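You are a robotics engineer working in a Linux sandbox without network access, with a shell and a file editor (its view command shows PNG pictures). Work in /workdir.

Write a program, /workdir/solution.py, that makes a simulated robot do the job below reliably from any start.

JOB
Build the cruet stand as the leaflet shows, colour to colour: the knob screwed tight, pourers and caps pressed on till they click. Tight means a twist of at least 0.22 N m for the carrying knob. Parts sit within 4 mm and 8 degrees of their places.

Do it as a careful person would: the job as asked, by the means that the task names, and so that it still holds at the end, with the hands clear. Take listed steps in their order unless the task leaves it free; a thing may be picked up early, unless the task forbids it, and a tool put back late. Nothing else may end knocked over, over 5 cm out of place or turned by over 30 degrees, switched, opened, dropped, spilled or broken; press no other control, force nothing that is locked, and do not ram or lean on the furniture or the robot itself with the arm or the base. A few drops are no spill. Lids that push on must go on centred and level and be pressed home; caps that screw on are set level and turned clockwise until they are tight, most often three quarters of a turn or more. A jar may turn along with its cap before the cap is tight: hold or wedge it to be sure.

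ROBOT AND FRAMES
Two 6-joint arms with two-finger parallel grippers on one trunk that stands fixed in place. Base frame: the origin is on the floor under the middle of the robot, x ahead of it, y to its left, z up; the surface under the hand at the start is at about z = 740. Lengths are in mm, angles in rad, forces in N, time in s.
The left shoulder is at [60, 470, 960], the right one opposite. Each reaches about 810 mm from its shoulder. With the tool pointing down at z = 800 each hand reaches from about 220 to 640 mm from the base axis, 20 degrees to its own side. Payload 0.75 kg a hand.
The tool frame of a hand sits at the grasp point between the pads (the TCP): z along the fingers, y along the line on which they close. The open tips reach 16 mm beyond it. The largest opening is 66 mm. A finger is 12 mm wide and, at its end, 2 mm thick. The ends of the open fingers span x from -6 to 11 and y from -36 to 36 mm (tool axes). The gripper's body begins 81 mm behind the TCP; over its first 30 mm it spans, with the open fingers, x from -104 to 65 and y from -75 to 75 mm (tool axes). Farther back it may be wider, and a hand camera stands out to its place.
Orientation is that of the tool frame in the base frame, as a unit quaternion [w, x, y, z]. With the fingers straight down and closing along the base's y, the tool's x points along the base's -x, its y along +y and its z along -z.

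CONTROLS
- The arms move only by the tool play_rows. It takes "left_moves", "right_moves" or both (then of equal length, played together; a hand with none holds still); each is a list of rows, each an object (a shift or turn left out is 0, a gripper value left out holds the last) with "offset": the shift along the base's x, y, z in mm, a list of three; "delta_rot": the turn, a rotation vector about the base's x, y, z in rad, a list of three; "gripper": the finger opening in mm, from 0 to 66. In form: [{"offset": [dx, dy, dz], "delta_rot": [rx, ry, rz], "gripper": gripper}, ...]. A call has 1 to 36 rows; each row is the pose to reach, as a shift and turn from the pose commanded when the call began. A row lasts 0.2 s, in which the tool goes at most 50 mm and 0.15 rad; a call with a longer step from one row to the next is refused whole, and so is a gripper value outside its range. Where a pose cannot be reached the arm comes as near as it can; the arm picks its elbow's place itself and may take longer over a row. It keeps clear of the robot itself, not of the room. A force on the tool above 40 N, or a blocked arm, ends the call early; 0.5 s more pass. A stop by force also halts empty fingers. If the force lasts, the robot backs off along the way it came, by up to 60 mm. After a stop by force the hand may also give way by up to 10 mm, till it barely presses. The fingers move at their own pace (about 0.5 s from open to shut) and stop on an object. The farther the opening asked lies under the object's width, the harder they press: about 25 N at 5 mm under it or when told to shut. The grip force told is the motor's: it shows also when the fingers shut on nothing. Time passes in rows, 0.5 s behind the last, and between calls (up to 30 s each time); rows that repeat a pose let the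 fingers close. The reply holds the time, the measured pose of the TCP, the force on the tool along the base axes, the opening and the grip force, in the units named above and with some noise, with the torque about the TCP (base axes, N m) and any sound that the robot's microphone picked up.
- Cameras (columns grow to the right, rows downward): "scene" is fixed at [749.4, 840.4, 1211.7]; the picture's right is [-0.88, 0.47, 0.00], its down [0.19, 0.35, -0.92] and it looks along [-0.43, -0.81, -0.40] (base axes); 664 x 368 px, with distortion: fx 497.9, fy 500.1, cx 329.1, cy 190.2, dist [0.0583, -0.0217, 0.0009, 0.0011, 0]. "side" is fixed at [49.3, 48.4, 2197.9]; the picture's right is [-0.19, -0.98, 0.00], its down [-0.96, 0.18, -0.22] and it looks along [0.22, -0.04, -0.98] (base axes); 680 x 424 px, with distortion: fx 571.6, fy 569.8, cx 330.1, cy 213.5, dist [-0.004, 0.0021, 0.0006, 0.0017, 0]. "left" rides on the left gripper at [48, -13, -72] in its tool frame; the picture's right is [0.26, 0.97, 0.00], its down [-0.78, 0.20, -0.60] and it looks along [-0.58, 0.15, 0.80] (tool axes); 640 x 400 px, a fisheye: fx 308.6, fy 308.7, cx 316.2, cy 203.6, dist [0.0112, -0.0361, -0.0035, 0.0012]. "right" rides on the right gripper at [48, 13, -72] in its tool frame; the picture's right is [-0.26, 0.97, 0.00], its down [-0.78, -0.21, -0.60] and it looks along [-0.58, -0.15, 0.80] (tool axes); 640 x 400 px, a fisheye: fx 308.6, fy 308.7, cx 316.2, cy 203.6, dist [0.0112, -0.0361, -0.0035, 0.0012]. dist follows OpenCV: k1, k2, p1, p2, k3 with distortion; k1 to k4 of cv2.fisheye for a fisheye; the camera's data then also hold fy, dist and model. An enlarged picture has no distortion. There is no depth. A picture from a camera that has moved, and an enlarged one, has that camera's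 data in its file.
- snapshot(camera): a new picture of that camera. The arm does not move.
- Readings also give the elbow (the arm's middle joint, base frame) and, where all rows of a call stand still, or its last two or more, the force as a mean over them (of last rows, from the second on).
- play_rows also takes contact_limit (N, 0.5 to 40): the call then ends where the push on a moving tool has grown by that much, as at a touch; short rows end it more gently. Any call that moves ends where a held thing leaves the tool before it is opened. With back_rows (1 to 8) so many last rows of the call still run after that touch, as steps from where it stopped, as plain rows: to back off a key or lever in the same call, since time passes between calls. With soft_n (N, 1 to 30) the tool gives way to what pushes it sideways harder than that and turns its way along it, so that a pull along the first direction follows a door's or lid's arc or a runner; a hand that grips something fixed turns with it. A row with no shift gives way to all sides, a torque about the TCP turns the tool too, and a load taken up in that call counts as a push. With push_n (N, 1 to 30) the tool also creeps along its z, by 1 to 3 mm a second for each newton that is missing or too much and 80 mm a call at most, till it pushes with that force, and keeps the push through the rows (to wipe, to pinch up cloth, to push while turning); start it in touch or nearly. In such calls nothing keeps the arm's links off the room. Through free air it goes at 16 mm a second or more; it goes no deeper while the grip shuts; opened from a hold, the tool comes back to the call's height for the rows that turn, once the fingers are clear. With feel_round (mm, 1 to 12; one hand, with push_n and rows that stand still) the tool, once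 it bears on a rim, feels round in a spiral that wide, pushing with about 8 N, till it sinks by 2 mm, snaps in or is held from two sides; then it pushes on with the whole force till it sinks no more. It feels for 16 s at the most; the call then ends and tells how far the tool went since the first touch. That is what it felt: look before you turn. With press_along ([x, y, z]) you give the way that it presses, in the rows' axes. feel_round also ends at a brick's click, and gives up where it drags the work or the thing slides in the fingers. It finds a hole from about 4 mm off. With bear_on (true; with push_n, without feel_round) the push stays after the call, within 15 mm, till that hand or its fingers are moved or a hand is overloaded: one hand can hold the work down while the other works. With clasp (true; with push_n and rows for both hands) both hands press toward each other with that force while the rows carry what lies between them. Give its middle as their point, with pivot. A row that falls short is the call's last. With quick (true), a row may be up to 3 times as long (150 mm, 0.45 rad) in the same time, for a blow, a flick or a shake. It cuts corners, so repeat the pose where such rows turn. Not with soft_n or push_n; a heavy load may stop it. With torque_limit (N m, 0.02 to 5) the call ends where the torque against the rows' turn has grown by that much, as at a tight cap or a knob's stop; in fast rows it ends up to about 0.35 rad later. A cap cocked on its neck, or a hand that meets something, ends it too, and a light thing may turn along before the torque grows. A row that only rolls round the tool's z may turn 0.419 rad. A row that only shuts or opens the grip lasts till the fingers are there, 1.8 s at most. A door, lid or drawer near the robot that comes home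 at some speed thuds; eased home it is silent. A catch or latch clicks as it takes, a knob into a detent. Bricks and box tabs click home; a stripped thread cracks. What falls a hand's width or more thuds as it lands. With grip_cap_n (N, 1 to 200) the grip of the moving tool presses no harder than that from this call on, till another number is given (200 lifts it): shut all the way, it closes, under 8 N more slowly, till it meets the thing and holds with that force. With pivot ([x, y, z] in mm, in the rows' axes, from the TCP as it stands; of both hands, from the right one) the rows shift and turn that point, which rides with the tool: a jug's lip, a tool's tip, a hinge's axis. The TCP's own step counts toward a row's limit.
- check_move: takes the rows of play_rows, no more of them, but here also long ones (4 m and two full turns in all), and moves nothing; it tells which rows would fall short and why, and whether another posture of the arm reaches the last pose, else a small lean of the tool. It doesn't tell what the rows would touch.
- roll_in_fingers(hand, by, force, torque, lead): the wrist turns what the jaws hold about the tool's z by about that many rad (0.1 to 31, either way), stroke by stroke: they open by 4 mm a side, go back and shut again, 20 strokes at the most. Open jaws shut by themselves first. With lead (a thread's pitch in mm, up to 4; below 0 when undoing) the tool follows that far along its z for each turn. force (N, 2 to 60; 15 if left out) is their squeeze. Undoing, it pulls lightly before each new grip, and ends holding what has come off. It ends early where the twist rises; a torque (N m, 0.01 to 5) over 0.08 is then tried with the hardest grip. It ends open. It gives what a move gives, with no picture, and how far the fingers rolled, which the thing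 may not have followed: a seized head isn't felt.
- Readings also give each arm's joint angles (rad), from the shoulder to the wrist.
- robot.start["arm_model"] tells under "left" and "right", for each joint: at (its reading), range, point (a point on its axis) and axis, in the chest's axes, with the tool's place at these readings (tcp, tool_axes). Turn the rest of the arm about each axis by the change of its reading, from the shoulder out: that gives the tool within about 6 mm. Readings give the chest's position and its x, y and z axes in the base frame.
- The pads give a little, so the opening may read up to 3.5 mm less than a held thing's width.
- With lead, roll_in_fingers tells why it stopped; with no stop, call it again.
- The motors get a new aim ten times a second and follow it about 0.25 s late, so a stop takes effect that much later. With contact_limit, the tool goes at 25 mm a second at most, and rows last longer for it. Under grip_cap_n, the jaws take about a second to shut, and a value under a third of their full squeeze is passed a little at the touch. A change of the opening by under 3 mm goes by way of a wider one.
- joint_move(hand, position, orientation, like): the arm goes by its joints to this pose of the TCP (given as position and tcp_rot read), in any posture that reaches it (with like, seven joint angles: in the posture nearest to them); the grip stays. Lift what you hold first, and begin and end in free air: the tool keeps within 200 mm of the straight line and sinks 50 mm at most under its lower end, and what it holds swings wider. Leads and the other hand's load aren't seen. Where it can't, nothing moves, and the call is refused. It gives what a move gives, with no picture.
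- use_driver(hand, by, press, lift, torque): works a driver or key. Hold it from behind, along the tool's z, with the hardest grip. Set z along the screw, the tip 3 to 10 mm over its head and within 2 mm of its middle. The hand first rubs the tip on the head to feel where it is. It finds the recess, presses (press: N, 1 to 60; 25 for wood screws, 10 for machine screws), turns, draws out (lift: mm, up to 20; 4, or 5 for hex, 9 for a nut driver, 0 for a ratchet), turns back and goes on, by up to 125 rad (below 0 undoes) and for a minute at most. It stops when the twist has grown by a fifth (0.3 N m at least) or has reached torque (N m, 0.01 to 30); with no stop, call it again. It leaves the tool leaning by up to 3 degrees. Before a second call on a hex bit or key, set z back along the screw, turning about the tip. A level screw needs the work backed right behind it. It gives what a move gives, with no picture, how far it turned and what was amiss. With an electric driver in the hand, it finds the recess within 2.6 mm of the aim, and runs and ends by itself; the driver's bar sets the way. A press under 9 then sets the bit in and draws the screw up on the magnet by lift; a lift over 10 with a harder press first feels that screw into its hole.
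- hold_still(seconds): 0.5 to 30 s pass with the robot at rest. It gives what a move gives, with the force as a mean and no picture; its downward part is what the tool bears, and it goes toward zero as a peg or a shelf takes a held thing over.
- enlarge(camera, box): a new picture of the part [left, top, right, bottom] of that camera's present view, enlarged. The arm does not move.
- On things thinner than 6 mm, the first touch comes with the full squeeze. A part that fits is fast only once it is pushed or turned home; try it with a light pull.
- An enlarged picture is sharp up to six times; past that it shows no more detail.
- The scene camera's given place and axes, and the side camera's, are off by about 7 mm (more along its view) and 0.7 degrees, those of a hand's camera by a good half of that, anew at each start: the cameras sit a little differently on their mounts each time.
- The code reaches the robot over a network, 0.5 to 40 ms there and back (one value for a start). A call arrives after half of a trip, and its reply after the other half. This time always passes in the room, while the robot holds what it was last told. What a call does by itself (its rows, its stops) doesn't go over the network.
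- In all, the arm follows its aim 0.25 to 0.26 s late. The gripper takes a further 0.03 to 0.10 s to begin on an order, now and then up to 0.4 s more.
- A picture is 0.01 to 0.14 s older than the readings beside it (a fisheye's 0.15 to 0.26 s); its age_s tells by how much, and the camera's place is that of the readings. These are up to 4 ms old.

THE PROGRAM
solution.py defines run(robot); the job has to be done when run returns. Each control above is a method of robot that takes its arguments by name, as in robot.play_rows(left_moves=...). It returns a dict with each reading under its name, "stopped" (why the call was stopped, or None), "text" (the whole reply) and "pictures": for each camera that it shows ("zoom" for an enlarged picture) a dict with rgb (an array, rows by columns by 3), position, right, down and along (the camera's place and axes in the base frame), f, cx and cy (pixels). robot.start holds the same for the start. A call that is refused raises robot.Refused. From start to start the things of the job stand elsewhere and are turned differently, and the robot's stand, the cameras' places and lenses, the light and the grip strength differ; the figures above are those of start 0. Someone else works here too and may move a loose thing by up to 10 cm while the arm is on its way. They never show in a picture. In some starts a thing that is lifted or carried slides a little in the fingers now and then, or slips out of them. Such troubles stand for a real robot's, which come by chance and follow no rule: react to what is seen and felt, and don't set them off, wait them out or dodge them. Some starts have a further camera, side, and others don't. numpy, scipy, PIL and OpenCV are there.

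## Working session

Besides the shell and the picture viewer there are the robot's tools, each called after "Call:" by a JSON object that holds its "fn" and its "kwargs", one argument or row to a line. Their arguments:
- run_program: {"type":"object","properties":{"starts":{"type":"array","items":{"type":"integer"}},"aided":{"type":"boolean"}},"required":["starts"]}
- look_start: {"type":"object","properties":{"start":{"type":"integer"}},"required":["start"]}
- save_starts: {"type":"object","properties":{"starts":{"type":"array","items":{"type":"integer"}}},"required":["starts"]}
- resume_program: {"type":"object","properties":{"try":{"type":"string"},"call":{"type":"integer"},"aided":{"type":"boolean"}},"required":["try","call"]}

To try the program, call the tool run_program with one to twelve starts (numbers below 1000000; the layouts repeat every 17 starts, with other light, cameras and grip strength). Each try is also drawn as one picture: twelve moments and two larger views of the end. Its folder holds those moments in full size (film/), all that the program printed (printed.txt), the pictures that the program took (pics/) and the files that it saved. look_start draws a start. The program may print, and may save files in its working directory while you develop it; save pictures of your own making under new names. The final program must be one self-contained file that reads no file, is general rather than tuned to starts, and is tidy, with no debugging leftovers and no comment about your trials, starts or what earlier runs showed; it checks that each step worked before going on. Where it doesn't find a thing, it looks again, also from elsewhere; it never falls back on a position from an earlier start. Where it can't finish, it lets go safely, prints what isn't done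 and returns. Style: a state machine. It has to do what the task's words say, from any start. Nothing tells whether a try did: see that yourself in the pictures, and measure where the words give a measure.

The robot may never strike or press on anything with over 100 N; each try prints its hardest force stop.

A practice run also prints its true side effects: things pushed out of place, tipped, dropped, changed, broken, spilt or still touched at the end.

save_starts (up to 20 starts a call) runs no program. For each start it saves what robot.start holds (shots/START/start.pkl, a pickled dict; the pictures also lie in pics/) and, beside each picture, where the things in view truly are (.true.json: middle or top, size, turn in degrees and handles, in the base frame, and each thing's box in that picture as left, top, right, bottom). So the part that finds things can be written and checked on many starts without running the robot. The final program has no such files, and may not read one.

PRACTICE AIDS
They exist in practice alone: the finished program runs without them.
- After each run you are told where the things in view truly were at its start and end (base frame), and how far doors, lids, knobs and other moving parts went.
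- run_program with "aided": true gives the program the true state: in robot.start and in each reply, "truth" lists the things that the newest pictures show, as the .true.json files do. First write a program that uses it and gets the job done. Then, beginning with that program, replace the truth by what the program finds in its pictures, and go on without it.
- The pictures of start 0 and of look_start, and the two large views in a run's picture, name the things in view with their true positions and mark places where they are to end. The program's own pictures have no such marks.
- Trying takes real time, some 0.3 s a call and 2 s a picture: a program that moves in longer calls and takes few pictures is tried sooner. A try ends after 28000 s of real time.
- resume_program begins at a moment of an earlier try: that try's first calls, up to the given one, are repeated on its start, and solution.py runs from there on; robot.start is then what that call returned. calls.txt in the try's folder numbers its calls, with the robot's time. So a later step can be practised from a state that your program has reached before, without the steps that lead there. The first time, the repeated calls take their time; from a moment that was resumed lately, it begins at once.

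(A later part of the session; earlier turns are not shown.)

```bash
cd /workdir; cat src/h_job.py
```

```text
# --------------------------------------------------------------------------- the job

IN_HAND = np.array([4, 4, 6, 0.1, 0.1, 0.05])
LEVEL = np.array([4, 4, 6, 0.002, 0.002, 0.05])
FIXED = np.array([2, 2, 0.01, 0.002, 0.002, 0.01])
SEEN = 0.3  # the least match of a thing that is where it is thought to be
MOST_SETBACKS = 12  # for one part
PITCH = 1.25  # of the thread
SEATED_TWIST, TIGHT_TWIST, AMPLE_TWIST = 0.2, 0.22, 0.34  # N m


class State(Enum):
    SURVEY = auto()
    SEARCH = auto()
    CHOOSE = auto()
    LOOK = auto()
    REACH = auto()
    GRASP = auto()
    SET_DOWN = auto()
    CARRY = auto()
    ALIGN = auto()
    INSERT = auto()
    PRESS = auto()
    START_THREAD = auto()
    SCREW = auto()
    TIGHTEN = auto()
    RELEASE = auto()
    COME_BACK = auto()
    CHECK = auto()
    INSPECT = auto()
    RECOVER = auto()
    GIVE_UP = auto()
    END = auto()


class Lost(Setback):
    """A thing is not where it was thought to be."""

    def __init__(self, body):
        super().__init__(f"the {body} is not to be seen")
        self.body = body


class Job:
    """The state machine. Each state is a method of the same name that returns the next state."""

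    def __init__(self, robot):
        self.rig = Rig(robot)
        self.state = State.SURVEY
        self.scene = self.planner = None
        self.steps = []
        self.step = self.part = None  # the step of the leaflet in hand, and its part
        self.move = None  # that step, or one that puts the part down in between
        self.arm = self.rig.arms[0]
        self.pick = self.place = None  # stances of the hand
        self.in_the_way = []  # what will have been built when a part that is moved early is needed
        self.views = []
        self.trouble = None
        self.setbacks = self.searches = self.doubts = self.inspections = 0

    def run(self):
        while self.state is not State.END:
            DEV.state(self)  # DEV
            try:
                self.state = getattr(self, self.state.name.lower())()
            except Setback as trouble:
                print(f"Setback: {trouble}")
                DEV.log("SETBACK", trouble)  # DEV
                self.trouble, self.state = trouble, State.RECOVER

    # ----- moving

    def joints(self, arm, tool):
        q = arm.ik(tool, lenient=True)
        if q is None:
            raise Blocked(f"the {arm.name} arm cannot reach that far")
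        return q

    def travel(self, arm, tool, opening=None):
        q = self.joints(arm, tool)
        if norm(q - arm.q) > 0.03 or opening is not None and abs(opening - arm.opening) > 2:
            widest = max(arm.opening, opening or 0)
            self.rig.glide(arm, self.planner.route(arm, q, widest, self.planner.other_limbs(arm)), grip=opening)

    def park(self, arm):
        if norm(posture(arm, PARKED) - arm.q) > 0.1:
            self.travel(arm, arm.fk(posture(arm, PARKED)))

    def park_both(self):
        for arm in sorted(self.rig.arms, key=lambda arm: -arm.tool[2, 3]):
            self.park(arm)

    def go_alone(self, arm, tool, opening=None):
        """Travel; the other arm is parked first if it is in the way."""
        if not self.planner.crowded(arm, self.joints(arm, tool)):
            with suppress(Blocked):
                return self.travel(arm, tool, opening)
        self.park(self.rig.other(arm))
        return self.travel(arm, tool, opening)

    def lift(self, arm, rise):
        """Raise the hand by so much, or as far as the arm goes straight up."""
        self.rig.glide(arm, [self.planner.shaft(arm, arm.q, np.arange(5, rise + 1, 5))], GENTLE)

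    def nearest_arm(self, point):
        return min(self.rig.arms, key=lambda arm: (bool(arm.held), norm(point - arm.shoulder)))

    def has_grip(self):
        return abs(self.arm.opening - self.pick.width + 1) < 3.5

    def let_go(self):
        self.rig.relax(self.arm)
        self.arm.held = None
        self.rig.set_fingers(max(self.pick.width, self.arm.opening) + RELEASE_OPENING, self.arm)

    def hold(self):
        """The hand's present stance in the frame of the part."""
        return Stance(0, self.arm, inverse(self.arm.grip), self.pick.width)

    def tool_for(self, height):
        """The tool pose that holds the part square to its place, this far above it."""
        goal, grip = self.move.goal, self.arm.grip
        rot = (self.place.tool @ grip)[:3, :3]
        rot = rot_between(rot[:, 2], goal[:3, 2]) @ rot
        if self.part.kind == "guard":
            rot = max((goal[:3, :3] @ rot_z(spin) for spin in QUARTERS), key=lambda r: r[:, 0] @ rot[:, 0])
        return frame(goal[:3, 3] + height * UP, rot) @ inverse(grip)

    def miss(self):
        """From the part's foot to its place."""
        return self.move.goal[:3, 3] - self.part.foot

    def height(self):
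        return -self.miss()[2]

    def lower_to(self, height, most_lag=11):
        """Go down in short steps that also correct sideways. Tells whether the part got that low."""
        aimed = self.height()
        while self.height() > height + 1 and self.height() - aimed < most_lag:
            step = min(3.5, self.height() - height + 1)
            self.rig.steer(self.arm, self.part.foot, np.r_[self.miss()[:2], -step])
            aimed -= step
            DEV.log("lower", height, "aimed", aimed, self.miss(), self.rig.reply[self.arm.name + "_force"])  # DEV
        return self.height() <= height + 1

    def close_on_part(self, tool):
        """Ease the open fingers down to this pose and shut them."""
        rig, arm = self.rig, self.arm
        rig.slide(arm, shifted(tool, 9 * UP))
        for _ in range(7):
            miss = apply(tool, PAD) - apply(arm.tool, PAD)
            DEV.log("grasp miss", miss)  # DEV
            if miss[2] > -0.7:
                break
            rig.steer(arm, apply(arm.tool, PAD), np.r_[miss[:2], max(miss[2], -4)])
        self.take_hold()

    def take_hold(self):
        arm, part = self.arm, self.part
        self.rig.set_fingers(0, arm)
        DEV.log("closed", arm.opening, arm.grip_force, self.pick.width)  # DEV
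        if not self.has_grip():
            raise Setback(f"the fingers missed the {part}")
        arm.held, arm.grip = part, inverse(arm.tool) @ part.pose
        arm.grip[1, 3] = 0

    def stroke(self, tool):
        """The parts of a clockwise stroke round the rod before and after this tool pose."""
        space = self.planner.space([self.part], self.planner.other_limbs(self.arm))
        back, forth = self.planner.sweep(Stance(0, self.arm, tool, self.pick.width), self.step.goal[:3, 3], space)
        if not back + forth:
            raise Blocked("the hand has no room to turn the knob")
        return back, forth

    def hold_afresh(self, stroke, index):
        """Open the fingers, swing them round the knob to this posture of a stroke, and shut them."""
        arm, now = self.arm, norm(stroke - self.arm.q).argmin()
        if arm.held:
            arm.held = None
            self.rig.set_fingers(self.pick.width + STROKE_OPENING, arm)
        self.rig.glide(arm, [stroke[now:index + 1] or stroke[index:now + 1][::-1]])
        self.part.pose = self.step.goal
        self.take_hold()

    # ----- looking

    def fit_part(self, tag, spreads, views, starts, rare_starts=()):
        """Fit the part, and what else is named, from several poses. Returns the cameras' shifts."""
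        part, screens = self.part, self.scene.others(*spreads)
        before = {body: body.pose for body in spreads if body is not part}
        logged = [body.pose for body in spreads]  # DEV

        def adjust(reach=7):
            for body, pose in before.items():
                body.pose = pose
            return fit(spreads, views, screens, reach, 0.6)

        adjust(4)
        improve(part, starts, adjust, 0.75, 0.05)
        improve(part, rare_starts, adjust, 0.5, 0.05)
        shifts = adjust(4)
        DEV.look(tag, views, list(spreads), screens, shifts, logged)  # DEV
        return shifts

    def expect(self, body, match):
        if match < SEEN - 0.03 * min(self.searches, 3):
            raise Lost(body)

    def both_views(self):
        """Close-ups of the part and the mouth of its place, by the working hand and by the other."""
        arm, part = self.arm, self.part
        mouth = self.step.goal[:3, 3] + min(self.step.entry, self.height() + part.height) * UP
        size = {"cruet": 75, "guard": 85, "column": 55}.get(part.kind, 38)
        middle = (part.foot + mouth) / 2
        return [self.rig.close_up(arm, (middle + part.middle) / 2, min(size, 55)),
                self.rig.close_up(self.rig.other(arm), middle, size)]

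    def fit_at_place(self, tag, views, starts, rare_starts):
        """Fit the part and what bears it, in the terms of the first view's arm."""
        part, base = self.part, self.step.base
        spreads = {part: LEVEL if part.kind == "washer" else IN_HAND, base: FIXED}
        if part.kind in ("washer", "knob"):
            spreads[self.scene.part("collar")] = FIXED
        shifts = self.fit_part(tag, spreads, views, starts, rare_starts)
        for body in spreads:
            body.pose = shifted(body.pose, -shifts[0])

    def measure(self):
        """Find how the part sits in the fingers, and where its place is."""
        arm, part = self.arm, self.part
        views = self.both_views()
        if not self.has_grip():
            raise Setback(f"the {part} has slipped")
        slid = [shifted(part.pose, rise * UP) for rise in (0, -7, 5, -14, -22, -32)]
        swung = [turned(pose, rot_of(angle * arm.tool[:3, 1]), apply(arm.tool, PAD))
                 for angle in (0.3, -0.3, 0.7, -0.7, 1.1, -1.1) for pose in slid[:2]]
        self.fit_at_place("measure", views, slid[:3], slid[3:] + swung)
        if part.match < SEEN:
            raise Setback(f"the {part} cannot be made out in the fingers")
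        arm.grip = inverse(arm.tool) @ part.pose

    def follow_stand(self):
        for step in self.steps:
            if step.begun:
                step.part.pose = step.goal

    def watch(self, hover, strokes=()):
        """Bring the other hand's camera to where it sees the place past this tool pose, and look at the stand."""
        rig, planner, arm, stand = self.rig, self.planner, self.arm, self.scene.stand
        watcher, mouth = rig.other(arm), self.step.goal[:3, 3] + self.step.entry * UP
        own_sight, goal = unit(mouth - (hover @ arm.mount)[:3, 3]), self.joints(arm, hover)
        lane = np.vstack([*planner.route(arm, goal, arm.opening, []), *strokes])[::3]
        probes = mouth + np.vstack([ring(6, z, 6) for z in (0, 13, 20)])
        stance = planner.viewpoint(watcher, mouth, probes, (190, 240, 300),
                                   lambda sight: 0.2 + norm(cross(sight, own_sight)),
                                   planner.limbs(arm, arm.q) + planner.limbs(arm, goal), lane)
        DEV.log("watch", DEV.desc(stance))  # DEV
        self.travel(watcher, stance.tool, OPEN)
        view = rig.close_up(watcher, stand.foot + 50 * UP, 115)
        seen = stand.at(stand.pose)
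        fit({seen: UPRIGHT}, [view], self.scene.others(stand), 6, 0.1)
        DEV.look("stand", [view], [seen], self.scene.others(stand), None, [stand.pose])  # DEV
        self.expect(stand, seen.match)
        stand.pose = upright(seen)
        self.follow_stand()

    def look_round(self, arm, go):
        """Wide views of the arm's half of the table; go(q) takes the arm to each posture."""
        views = []
        for row in SURVEY:
            with suppress(Blocked):
                go(posture(arm, row))
                views.append(self.rig.picture(arm, WIDE_BOX))
        go(posture(arm, PARKED))
        return views

    def look_closer(self, centre):
        """Wide views into the corners round a place."""
        views = []
        for spot in np.r_[centre[:2], TABLE_Z] + ring(125, 15, 5) @ rot_z(self.searches):
            arm = self.nearest_arm(spot)
            with suppress(Blocked):
                self.park(self.rig.other(arm))
                stance = self.planner.viewpoint(arm, spot, spot + ring(25, 0, 8), (300, 360), lambda sight: -sight[2])
                self.travel(arm, stance.tool, OPEN)
                views.append(self.rig.picture(arm, WIDE_BOX))
        return views

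    # ----- states

    def survey(self):
        """Look at the whole table, work out the arms' errors from that, and find everything."""
        rig, views = self.rig, []
        for arm in rig.arms:
            rig.swing(arm, posture(arm, PARKED))
        for arm in rig.arms:
            views += self.look_round(arm, lambda q: rig.swing(arm, q))
        points = calibrate(rig.arms, views)
        for arm in rig.arms:
            arm.gain = TABLE_COLOUR / Evidence([v for v in views if v.arm is arm]).table_colour()
        self.scene = Scene(views, points)
        DEV.survey(self, views, points)  # DEV
        self.planner = Planner(rig, self.scene)
        self.steps = leaflet_steps(self.scene)
        return State.CHOOSE

    def search(self):
        """Look the table over again, and find what has moved or is missing."""
        rig, scene, views = self.rig, self.scene, []
        self.park_both()
        for arm in rig.arms:
            if not arm.held:
                views += self.look_round(arm, lambda q: self.travel(arm, arm.fk(q), OPEN))
        for body in (self.part, scene.stand) if self.searches else ():
            if body and body.pose is not None:
                views += self.look_closer(body.middle)
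        self.searches += 1
        evidence = Evidence(views)
        if scene.stand.pose is None or not scene.confirm(scene.stand, evidence):
            for step in self.steps:
                if step.begun:
                    step.part.pose = None
            scene.find([scene.stand], evidence)
            if scene.stand.pose is None:
                raise Lost(scene.stand)
        self.follow_stand()
        loose = [step.part for step in self.steps if not step.begun and step.part is not self.arm.held]
        scene.find([part for part in loose if part.pose is None or not scene.confirm(part, evidence)], evidence)
        DEV.survey(self, views, None)  # DEV
        return State.CARRY if self.arm.held else State.CHOOSE

    def choose(self):
        """Take up the next step; but first fetch out what the built stand would shut in."""
        waiting = [step for step in self.steps if not step.done]
        if not waiting:
            return State.INSPECT
        if self.scene.stand.pose is None:
            raise Lost(self.scene.stand)
        self.step, self.in_the_way = self.planner.next_step(self.steps, self.setbacks // 2)
        self.part = self.step.part
        missing = [step.part for step in waiting if step.part.pose is None]
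        if self.part in missing or missing and len(waiting) == len(self.steps) and not self.searches:
            raise Lost(missing[0])
        return State.COME_BACK if self.step.begun else State.LOOK

    def look(self):
        """Look at the part from near by."""
        part, arm = self.part, self.nearest_arm(self.part.middle)
        probes = apply(part.pose, part.skin[::1 + len(part.skin) // 20])
        stance = self.planner.viewpoint(arm, part.middle, probes, (220, 280, 340),
                                        lambda sight: 1 - abs(abs(sight @ part.axis) - 0.75))
        self.go_alone(arm, stance.tool, OPEN)
        self.views = [self.rig.close_up(arm, part.middle, part.radius + 25)]
        starts = look_alikes(part) if part.kind == "cruet" and part.axis[2] < 0.5 else [part.pose]
        self.fit_part("look", {part: UPRIGHT if part.axis[2] > 0.9999 else LOOSE / 4}, self.views, starts)
        self.expect(part, part.match)
        if part.kind == "cap":
            pose = right_way_round(part, self.views[0])
            if pose is None:
                raise Setback(f"the ends of the {part} cannot be told apart from here")
            part.pose = pose
        return State.REACH

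    def reach(self):
        """Plan the grip, bring the hand over the part and look at it once more."""
        part = self.part
        self.pick, self.move = self.planner.transfer(self.step, self.in_the_way)
        self.arm = arm = self.pick.arm
        DEV.log("pick", DEV.desc(self.pick), self.move is self.step)  # DEV
        self.go_alone(arm, shifted(self.pick.tool, 28 * UP), self.pick.width + PICK_OPENING)
        pads = apply(inverse(part.pose) @ self.pick.tool, PAD)
        self.views.append(self.rig.close_up(arm, part.middle, part.radius + 15))
        shifts = self.fit_part("reach", {part: LOOSE / 4}, self.views, [part.pose])
        self.expect(part, part.view_matches[-1])
        part.pose = shifted(part.pose, -shifts[-1])
        self.pick.tool = shifted(self.pick.tool, apply(part.pose, pads) - apply(self.pick.tool, PAD))
        return State.GRASP

    def grasp(self):
        self.rig.heard.clear()
        self.close_on_part(self.pick.tool)
        self.lift(self.arm, 25)
        if not self.has_grip():
            raise Setback(f"the {self.part} has slipped")
        return State.CARRY if self.move is self.step else State.SET_DOWN

    def set_down(self):
        """Put the part down where it can be picked up better."""
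        self.place = self.planner.picking(self.part, self.move.goal, self.hold(), self.planner.space())
        if self.move is self.step or not self.place:
            self.place, self.move = self.planner.putting_down(self.part, self.hold())
        self.go_alone(self.arm, self.tool_for(30))
        self.rig.slide(self.arm, self.tool_for(14))
        self.lower_to(-3, 8)
        return State.RELEASE

    def carry(self):
        """Bring the part over its place."""
        step = self.step
        self.move, self.place = step, self.planner.placing(step, self.hold(), self.planner.space())
        DEV.log("place", DEV.desc(self.place))  # DEV
        if not self.place:
            raise Awry(f"the {self.part} cannot be put on as it is held")
        self.watch(self.tool_for(step.entry + 12))
        self.travel(self.arm, self.tool_for(step.entry + 26))
        return State.ALIGN

    def align(self):
        """Square the part up over its place."""
        arm, step = self.arm, self.step
        grip = arm.grip
        self.measure()
        self.expect(step.base, step.base.match)
        if norm(arm.grip[:3, 3] - grip[:3, 3]) > 6 or angle_between(arm.grip[:3, 2], grip[:3, 2]) > 0.15:
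            self.setbacks += 0.25
            return State.CARRY if self.setbacks < MOST_SETBACKS else State.GIVE_UP
        self.rig.slide(arm, self.tool_for(step.entry + 16))
        self.lower_to(step.entry + 9)
        self.measure()
        return State.INSERT

    def insert(self):
        """Lower the part into its place. Where it catches, look, lift it a little and try again."""
        step, kind = self.step, self.part.kind
        last = {"pourer": State.PRESS, "cap": State.PRESS, "knob": State.START_THREAD}.get(kind, State.RELEASE)
        gates = [step.entry] + [NECK_TOP - step.spot[2, 3]] * (kind == "guard")
        for gate in gates:
            if self.height() > gate + 12:
                self.rig.slide(self.arm, self.tool_for(gate + 9))
            for attempt in itertools.count(1):
                self.lower_to(gate - 7)
                self.measure()
                DEV.log("gate", gate, attempt, self.miss())  # DEV
                if self.height() < gate - 3.5 and norm(self.miss()[:2]) < 3.5:
                    break
                if attempt == 4:
                    raise Setback(f"the {self.part} does not go in")
                self.lift(self.arm, gate + 10 - self.height())
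                self.rig.slide(self.arm, self.tool_for(gate + 13))
        if last is State.RELEASE:
            drop = self.place.lift
            if self.height() > drop + 12:
                self.rig.slide(self.arm, self.tool_for(drop + 5))
            self.lower_to(drop if drop > 2 else -1, 14)
        return last

    def press(self):
        """Press until the part clicks, a little harder at each new attempt."""
        rig, arm = self.rig, self.arm
        if not arm.held:
            rig.heard.clear()
            self.close_on_part(shifted(self.place.tool, -self.miss()))
        for force in np.arange(5, 12 + 3 * min(self.setbacks, 2), 3):
            if not rig.clicked():
                rig.slide(arm, self.tool_for(max(0, self.height() - 2)), wrench=push(force))
                DEV.log("press", force, self.miss(), rig.reply[arm.name + "_force"])  # DEV
        return State.RELEASE

    def start_thread(self):
        """Set the knob on the thread and, bearing on it lightly, give it one stroke."""
        self.lower_to(0, 8)
        self.step.begun = True
        back, forth = self.stroke(self.tool_for(self.height()))
        self.rig.glide(self.arm, [back[::-1]], wrench=push(2))
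        self.rig.glide(self.arm, [back + forth], wrench=push(3), torque_limit=SEATED_TWIST)
        return State.RELEASE

    def screw(self):
        """Turn the knob clockwise, stroke by stroke, until it resists."""
        rig, arm, height = self.rig, self.arm, self.height()
        back, forth = self.stroke(self.place.tool)
        rig.slide(arm, self.place.tool)
        turn = (max(height, 0) + 2) / PITCH * 2 * np.pi
        for _ in range(1 + int(turn / SWEEP_STEP / len(back + forth))):
            self.hold_afresh(back + forth, 0)
            try:
                rig.glide(arm, [back + forth], torque_limit=SEATED_TWIST)
            except Resisted:
                return State.TIGHTEN
            DEV.log("stroke", len(back + forth) * 4, self.miss(), rig.reply[arm.name + "_moment"][2])  # DEV
        if height < 1.5:
            return State.TIGHTEN
        self.hold_afresh(back + forth, len(back))
        return State.RELEASE

    def tighten(self):
        """One hand may slip before the knob is tight, so both twist it, until they feel that it is."""
        rig, axis, opening = self.rig, self.step.goal[:3, 3], self.pick.width + STROKE_OPENING
        self.let_go()
        self.park_both()
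        strokes, twists = self.planner.twisting(self.step), []
        for arm, stroke in strokes.items():
            DEV.log("twister", DEV.desc(Stance(0, arm, arm.fk(stroke[0]))))  # DEV
            self.travel(arm, shifted(arm.fk(stroke[0]), 60 * UP), opening)
            rig.slide(arm, arm.fk(stroke[0]))
        backward = {arm: stroke[::-1] for arm, stroke in strokes.items()}
        friction = rig.twist(strokes, axis)
        while len(twists) < 4 and max(twists, default=0) < AMPLE_TWIST:
            rig.twist(backward, axis)
            try:
                rig.set_fingers(0, *strokes)
                twists.append(rig.twist(strokes, axis) - friction)
            finally:
                rig.set_fingers(opening, *strokes)
            DEV.log("twists", friction, np.round(twists, 2).tolist())  # DEV
        self.park_both()
        if max(twists) < TIGHT_TWIST:
            raise Setback("the knob is not tight yet")
        self.step.fastened = True
        return State.COME_BACK

    def release(self):
        self.let_go()
        self.part.pose = self.move.goal
        self.lift(self.arm, 30)
        if self.move is not self.step:
            return State.CHOOSE
        self.step.begun = True
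        if self.part.kind != "knob":
            self.step.fastened = self.part.kind not in ("pourer", "cap") or self.rig.clicked()
        return State.CHECK if self.step.fastened else State.COME_BACK

    def come_back(self):
        """Bring a hand over a part that is on its place, to fasten it or to look at it again."""
        step, planner = self.step, self.planner
        self.setbacks += 1
        if self.setbacks > MOST_SETBACKS:
            return State.GIVE_UP
        plan = planner.screwing if self.part.kind == "knob" else planner.pressing
        self.follow_stand()
        stance = plan(step)
        self.move, self.arm, strokes = step, stance.arm, []
        if self.part.kind == "knob":
            strokes = sum(planner.sweep(stance, step.goal[:3, 3], planner.space([self.part])), [])
        self.watch(shifted(stance.tool, 28 * UP), strokes)
        self.pick = self.place = plan(step, [self.arm])
        DEV.log("back", DEV.desc(self.place))  # DEV
        self.travel(self.arm, shifted(self.place.tool, 28 * UP), self.pick.width + STROKE_OPENING)
        return State.CHECK

    def check(self):
        """See that the part sits in its place."""
        part, step = self.part, self.step
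        stuck = [shifted(step.goal, rise * UP) for rise in np.arange(0, min(step.entry, 45) + 1, 6)]
        before = step.goal[:3, 3]
        self.fit_at_place("check", self.both_views(), stuck[:2], stuck[2:])
        self.place.tool = shifted(self.place.tool, step.goal[:3, 3] - before)
        DEV.log("checked", self.miss(), np.degrees(angle_between(part.axis, UP)))  # DEV
        self.expect(part, part.match)
        off, most_height = part.middle - part.at(step.goal).middle, 3.2 if step.fastened else step.entry - 3.5
        if norm(off[:2]) > 3.2 or abs(off[2]) > most_height or angle_between(part.axis, UP) > 0.12:
            raise Setback(f"the {part} does not sit in its place")
        if not step.fastened:
            return State.SCREW if part.kind == "knob" else State.PRESS
        print(f"The {part} is in its place.")
        step.done, self.setbacks, self.searches, self.doubts = True, 0, 0, 0
        self.planner.shunned.clear()
        self.follow_stand()
        return State.CHOOSE

    def inspect(self):
        """With the hands clear, look the finished stand over from both sides."""
        rig, planner, stand = self.rig, self.planner, self.scene.stand
        topmost = [step for step in self.steps if step.part.kind in ("knob", "pourer", "cap")]
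        probes, focus = np.array([step.part.middle for step in topmost]), stand.foot + 120 * UP
        for arm in (self.arm, rig.other(self.arm)):
            stance = planner.viewpoint(arm, focus, probes, (270, 330), lambda sight: 1, planner.other_limbs(arm))
            self.travel(arm, stance.tool, OPEN)
        views = [rig.close_up(arm, focus, 120) for arm in rig.arms]
        logged = [body.pose for body in [stand] + [step.part for step in topmost]]  # DEV
        spreads = {stand: FIXED, **{step.part: IN_HAND for step in topmost}}
        fit(spreads, views, self.scene.others(*spreads), 4, 0.6)
        DEV.look("inspect", views, list(spreads), self.scene.others(*spreads), None, logged)  # DEV
        self.inspections += 1
        for step in topmost if self.inspections < 3 else ():
            step.done = step.part.match > SEEN and norm(step.goal[:3, 3] - step.part.foot) < 3.5
        self.follow_stand()
        return State.END if all(step.done for step in topmost) else State.CHOOSE

    def recover(self):
        """Get clear, and decide where to take the work up again."""
        arm, part, step = self.arm, self.part, self.step
        self.setbacks += 1
        if self.setbacks > MOST_SETBACKS:
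            return State.GIVE_UP
        if not self.steps:
            return State.SURVEY
        self.planner.shun_last_choices()
        lost = self.trouble.body if isinstance(self.trouble, Lost) else None
        if arm.held and (step.begun or self.rig.clicked()):
            return State.RELEASE
        if arm.held and not self.has_grip() and arm.opening < 8:
            arm.held = None
            part.pose = frame(np.r_[part.foot[:2], TABLE_Z])
            self.rig.set_fingers(self.pick.width + RELEASE_OPENING, arm)
            return State.SEARCH
        if arm.held:
            self.lift(arm, 25)
            if lost:
                return State.SEARCH
            return State.SET_DOWN if isinstance(self.trouble, Awry) or int(self.setbacks) % 3 == 0 else State.CARRY
        if arm.grip_force > 5:
            self.let_go()
        if step and step.begun and not step.done and lost is not self.scene.stand:
            self.doubts += 1
            if self.doubts < 2 or not lost and part.kind in ("knob", "pourer", "cap") and (step.fastened or part.kind == "knob"):
                return State.CHOOSE
            step.begun, step.fastened, self.doubts = False, False, 0
        return State.SEARCH if lost or int(self.setbacks) % 3 == 0 else State.CHOOSE

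    def give_up(self):
        """Put down what is held, take the hands away and say what is left."""
        if self.arm.held:
            with suppress(Setback):
                self.set_down()
            with suppress(Setback):
                self.let_go()
        if self.steps:
            with suppress(Setback):
                self.park_both()
        left = ", ".join(str(step.part) for step in self.steps if not step.done) or "the last look"
        print(f"Not done: {left if self.steps else 'the whole job'} ({self.trouble}).")
        return State.END


def run(robot):
    Job(robot).run()
```

```bash
cd /workdir; cat src/a_head.py src/d_rig.py
```

```text
"""Builds the cruet stand with two arms, by the pictures of the two hand cameras."""

import itertools
import re
from contextlib import suppress
from dataclasses import dataclass, replace
from enum import Enum, auto
from functools import cached_property, lru_cache

import cv2
import numpy as np
from scipy import fft, ndimage, sparse
from scipy.spatial import ConvexHull, cKDTree
from scipy.spatial.transform import Rotation

# --------------------------------------------------------------------------- geometry

TABLE_Z = 740.0
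UP = np.array([0.0, 0.0, 1.0])


def dot(a, b):
    return np.einsum("...i,...i->...", a, b)


def norm(v):
    return np.sqrt(dot(v, v))


def unit(v):
    return v / (norm(v)[..., None] + 1e-12)


def cross(a, b):
    a, b, next_, last = np.asarray(a), np.asarray(b), (1, 2, 0), (2, 0, 1)
    return a.take(next_, -1) * b.take(last, -1) - a.take(last, -1) * b.take(next_, -1)


def rot_x(a):
    c, s = np.cos(a), np.sin(a)
    return np.array([[1, 0, 0], [0, c, -s], [0, s, c]])


def rot_y(a):
    c, s = np.cos(a), np.sin(a)
    return np.array([[c, 0, s], [0, 1, 0], [-s, 0, c]])


def rot_z(a):
    c, s = np.cos(a), np.sin(a)
    return np.array([[c, -s, 0], [s, c, 0], [0, 0, 1]])


def rot_of(vector):
    return cv2.Rodrigues(np.array(vector, float))[0]


def vector_of(rot):
    return Rotation.from_matrix(rot).as_rotvec()


def rot_between(a, b):
    """The smallest turn that takes the direction a to the direction b."""
    axis = cross(a, b)
    if norm(axis) < 1e-9:
        return np.eye(3) if np.dot(a, b) > 0 else rot_x(np.pi)
    return rot_of(unit(axis) * np.arctan2(norm(axis), np.dot(a, b)))


def angle_between(a, b):
    return np.arctan2(norm(cross(a, b)), np.dot(a, b))


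def frame(position=(0, 0, 0), rot=None):
    pose = np.eye(4)
    pose[:3, 3] = position
    if rot is not None:
        pose[:3, :3] = rot
    return pose


def inverse(pose):
    return frame(-pose[:3, 3] @ pose[:3, :3], pose[:3, :3].T)


def apply(pose, points):
    return np.asarray(points) @ pose[:3, :3].T + pose[:3, 3]


def shifted(pose, offset):
    return frame(pose[:3, 3] + offset, pose[:3, :3])


def turned(pose, rot, about):
    """The pose after a turn (base axes) about a point."""
    return frame(about + rot @ (pose[:3, 3] - about), rot @ pose[:3, :3])


def skew(v):
    """Cross-product matrices of a stack of vectors."""
    return cross(np.eye(3), v[..., None, :])


def ring(radius, z, count):
    a = (np.arange(count) + 0.5) * 2 * np.pi / count
    return np.c_[radius * np.cos(a), radius * np.sin(a), np.full(count, float(z))]


# --------------------------------------------------------------------------- the robot

ROWS_PER_CALL = 36
# Paces: the tool's shift, the tool's turn and any joint's turn in one row.
FASTEST, BRISK, GENTLE = (47.0, 0.14, 0.25), (44.0, 0.132, 0.22), (12.0, 0.1, 0.15)
MOST_LAG = 0.4  # of a joint behind its aim
STEERING_GAIN = 0.7
WIDE_BOX = [120, 0, 510, 290]
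WEIGHTS = {"cruet": 1.6}  # N


class Setback(Exception):
    """Something did not go as planned."""


class Blocked(Setback):
    """There is no room for a move; nothing has moved."""


class Awry(Setback):
    """The part is held in a way that won't do."""


class Resisted(Setback):
    """A turn has met the twist that it was to stop at."""


def ease(length):
    """Shares of a way that is so many full rows long, with a soft start and end."""
    middles = np.arange(int(min(length + 3, 2 + 2 * length))) + 0.5
    speeds = np.minimum(2, np.minimum(middles, middles[::-1]))
    return speeds.cumsum() / speeds.sum()


def pose_change(before, after):
    return after[:3, 3] - before[:3, 3], vector_of(after[:3, :3] @ before[:3, :3].T)


def rows_between(linkage, before, after, pace):
    """How many rows the step between two postures takes at this pace."""
    shift, turn = pose_change(linkage.fk(before), linkage.fk(after))
    return max(np.divide([norm(shift), norm(turn), abs(after - before).max()], pace))


def push(down=0.0, twist=0.0):
    """The wrench of a downward force in N and a counter-clockwise twist in N m."""
    return np.array([0, 0, -down, 0, 0, 1000 * twist])


class Rig:
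    """The robot's calls, put in terms of joint aims and base-frame points."""

    def __init__(self, robot):
        self.robot = robot
        self.arms = [Arm(name, robot.start) for name in ("left", "right")]
        self.heard = []
        self.still = True

    def other(self, arm):
        return self.arms[arm is self.arms[0]]

    def call(self, control, **arguments):
        try:
            reply = getattr(self.robot, control)(**arguments)
        except self.robot.Refused as refusal:
            raise Blocked(f"a move was refused: {refusal}") from refusal
        for arm in self.arms:
            arm.read(reply)
            if arm.held:
                arm.held.pose = arm.tool @ arm.grip
        self.heard += re.findall("snap|pop|crack", str(reply.get("heard", "")))
        self.still = control == "hold_still"
        self.reply = reply
        return reply

    def clicked(self):
        return self.heard[-1:] == ["snap"]

    def send(self, aims, grip=None, **options):
        """Play one call of rows; aims gives a list of joint aims for each arm that is to move."""
        for arm, own in aims.items():
            changes = [pose_change(arm.told.fk(arm.aim), arm.told.fk(aim)) for aim in own]
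            moves = [{"offset": shift.tolist(), "delta_rot": turn.tolist()} for shift, turn in changes]
            if grip is not None:
                moves[0]["gripper"] = float(min(grip, OPEN))
            options[arm.name + "_moves"] = moves
        reply = self.call("play_rows", **options)
        for arm, own in aims.items():
            arm.aim = own[-1]
            DEV.motion(arm, len(own))  # DEV
        lag = max(abs(arm.q - arm.aim).max() for arm in aims)
        if reply["stopped"] or "now the measured one" in reply["text"] or lag > MOST_LAG:
            self.renew_aims()
            raise (Resisted if "torque grew" in reply["text"] else Setback)(reply["stopped"] or "an arm fell short")
        return reply

    def play(self, arm, aims, grip=None, **options):
        """Play a row for each joint aim, or several where the step to it is long."""
        rows = [arm.aim]
        for aim in aims:
            steps = np.array([rows[-1], aim])
            while max(rows_between(arm.told, *pair, FASTEST) for pair in zip(steps, steps[1:])) > 1:
                steps = np.linspace(rows[-1], aim, len(steps) + 1)
            rows += list(steps[1:])
        for batch in np.array_split(rows[1:], 1 + (len(rows) - 2) // ROWS_PER_CALL):
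            self.send({arm: batch}, grip, **options)

    def renew_aims(self):
        """After a stop the arms' aims are unknown; tell both to stay where they are, within their ranges."""
        for arm in self.arms:
            arm.aim, arm.way = arm.q, np.zeros(6)
            with suppress(Blocked):
                self.swing(arm, arm.q.clip(JOINT_LOW - SLACK, JOINT_HIGH + SLACK))

    def swing(self, arm, q):
        """Go by the joints, through free air; this also sets the aim afresh."""
        aim = q - arm.sag(q)
        pose = arm.told.fk(aim)
        self.call("joint_move", hand=arm.name, position=pose[:3, 3].tolist(),
                  orientation=np.roll(Rotation.from_matrix(pose[:3, :3]).as_quat(), 1).tolist(),
                  like=np.insert(aim * arm.signs, 2, 0.0).tolist())
        arm.aim, arm.way = aim, np.zeros(6)

    def glide(self, arm, legs, pace=BRISK, wrench=None, **options):
        """Follow lists of joint angles, making up for sag and friction."""
        if wrench is None:
            wrench = push(-WEIGHTS.get(arm.held and arm.held.kind, 0.0))
        aims, last = [], arm.q
        for leg in legs:
            path = np.array([last, *leg])
            rows = np.cumsum([0] + [rows_between(arm, *pair, pace) + 1e-6 for pair in zip(path, path[1:])])
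            for share in ease(rows[-1]) if rows[-1] > 0.02 else []:
                q = np.array([np.interp(share * rows[-1], rows, joint) for joint in path.T])
                aims.append(arm.aim_for(last, q) + arm.strain(q, wrench))
                last = q
        DEV.asked = last, wrench, None  # DEV
        self.play(arm, aims or [arm.aim], **options)

    def twist(self, strokes, axis):
        """The arms go through their strokes together. Returns the twist that they then feel round an upright axis."""
        aims = {arm: [arm.aim_for(*pair) for pair in zip([arm.q, *stroke], [*stroke, stroke[-1]])]
                for arm, stroke in strokes.items()}
        reply = self.send(aims)
        DEV.log("twist", *[(k, reply[k]) for k in reply if "moment" in k or "force" in k or "opening" in k])  # DEV
        return sum(reply[arm.name + "_moment"][2] + cross(arm.tool[:3, 3] - axis, reply[arm.name + "_force"])[2] / 1000
                   for arm in strokes)

    def slide(self, arm, tool, pace=GENTLE, **options):
        """Take the tool along a straight line."""
        begin = arm.tool
        shift, turn = pose_change(begin, tool)
        leg = [arm.ik(frame(begin[:3, 3] + share * shift, rot_of(share * turn) @ begin[:3, :3]), lenient=True)
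               for share in np.linspace(0, 1, 2 + int(norm(shift) / 5))[1:]]
        if any(q is None for q in leg):
            raise Setback(f"the {arm.name} arm cannot reach that far")
        self.glide(arm, [leg], pace, **options)

    def steer(self, arm, point, shift):
        """Shift a point of the tool a little; the wrist, which has least friction, corrects sideways."""
        jacobian = arm.jacobian(arm.q, point)
        fine = np.r_[shift[:2] / max(1, norm(shift[:2]) / 3), 0, 0, 0, 0]
        weighted = jacobian * np.array([1, 1, 0.15, 20, 20, 5])[:, None]
        reluctance = np.diag(np.repeat([500.0, 5.0], 3) ** 2)
        step = STEERING_GAIN * np.linalg.solve(weighted.T @ weighted + reluctance, weighted.T @ fine)
        rest = np.r_[shift[:2] - fine[:2], min(shift[2] - jacobian[2] @ step, -0.3), 0, 0, 0]
        step += np.linalg.solve(jacobian, rest)
        DEV.asked = arm.q + step, shift, point  # DEV
        self.play(arm, [arm.aim + step + arm.take_up_play(step)] * 2)

    def relax(self, arm):
        """Stay in place without pressing."""
        arm.way = np.zeros(6)
        self.play(arm, [arm.q - arm.sag(arm.q)] * 2)

    def set_fingers(self, opening, *arms):
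        self.send({arm: [arm.aim] * 2 for arm in arms}, opening)

    def picture(self, arm, box):
        if not self.still:
            self.call("hold_still", seconds=0.5)
        reply = self.robot.enlarge(camera=arm.name, box=[float(v) for v in box])
        view, other = View(arm, reply["pictures"]["zoom"]), self.other(arm)
        view.other_hand = [Body(finger_blocks(round(other.opening)) + palm_blocks(other.side), other.tool)]
        return view

    def close_up(self, arm, centre, radius):
        """An enlarged picture of a ball in the base frame."""
        local = apply(inverse(arm.tool @ arm.mount), centre)
        rim = local + ring(radius, 0, 16) @ rot_between(UP, unit(local)).T
        pixels = fisheye_pixels(arm.lens, rim)
        size = np.array(arm.lens["rgb"].shape[1::-1])
        low = np.clip(pixels.min(0), 0, size - 40)
        return self.picture(arm, np.r_[low, np.clip(pixels.max(0), low + 40, size)])


# Poses of the left hand (x, y, z, heading, lean, roll); the right hand takes their mirror images.
PARKED = (300, 420, 1030, 0, 0, 0)
SURVEY = [(470, 380, 1040, 0.1, 0.1, -0.2), (460, 170, 1000, 1.2, 0.6, 0.4),
          (520, 260, 1000, 1.3, 0.8, -0.2), (300, 50, 1020, 0.7, 0.6, 0.0),
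          (230, 230, 1050, 0.8, 0.5, 0.8), (250, -20, 1040, -0.9, 0.6, -0.4),
          (500, -10, 1050, -1.1, 0.7, 0.9), (520, 120, 1070, -1.4, 0.6, 0.9),
          (590, 390, 1010, -0.9, 0.0, 1.2), (560, 380, 1010, -1.7, 0.0, 0.2),
          (550, 380, 1060, -1.6, -0.3, 0.0), (360, 390, 1010, -1.9, -0.3, -0.2),
          (360, 390, 1040, -0.6, 0.4, 0.3), (370, 400, 1000, -1.8, 0.1, -1.0)]


def posture(arm, row):
    x, y, z, heading, lean, roll = np.multiply(row, [1, arm.side] * 3)
    return arm.told.ik(frame([x, y, z], tool_rot(heading, lean) @ rot_z(roll))) - arm.offsets
```

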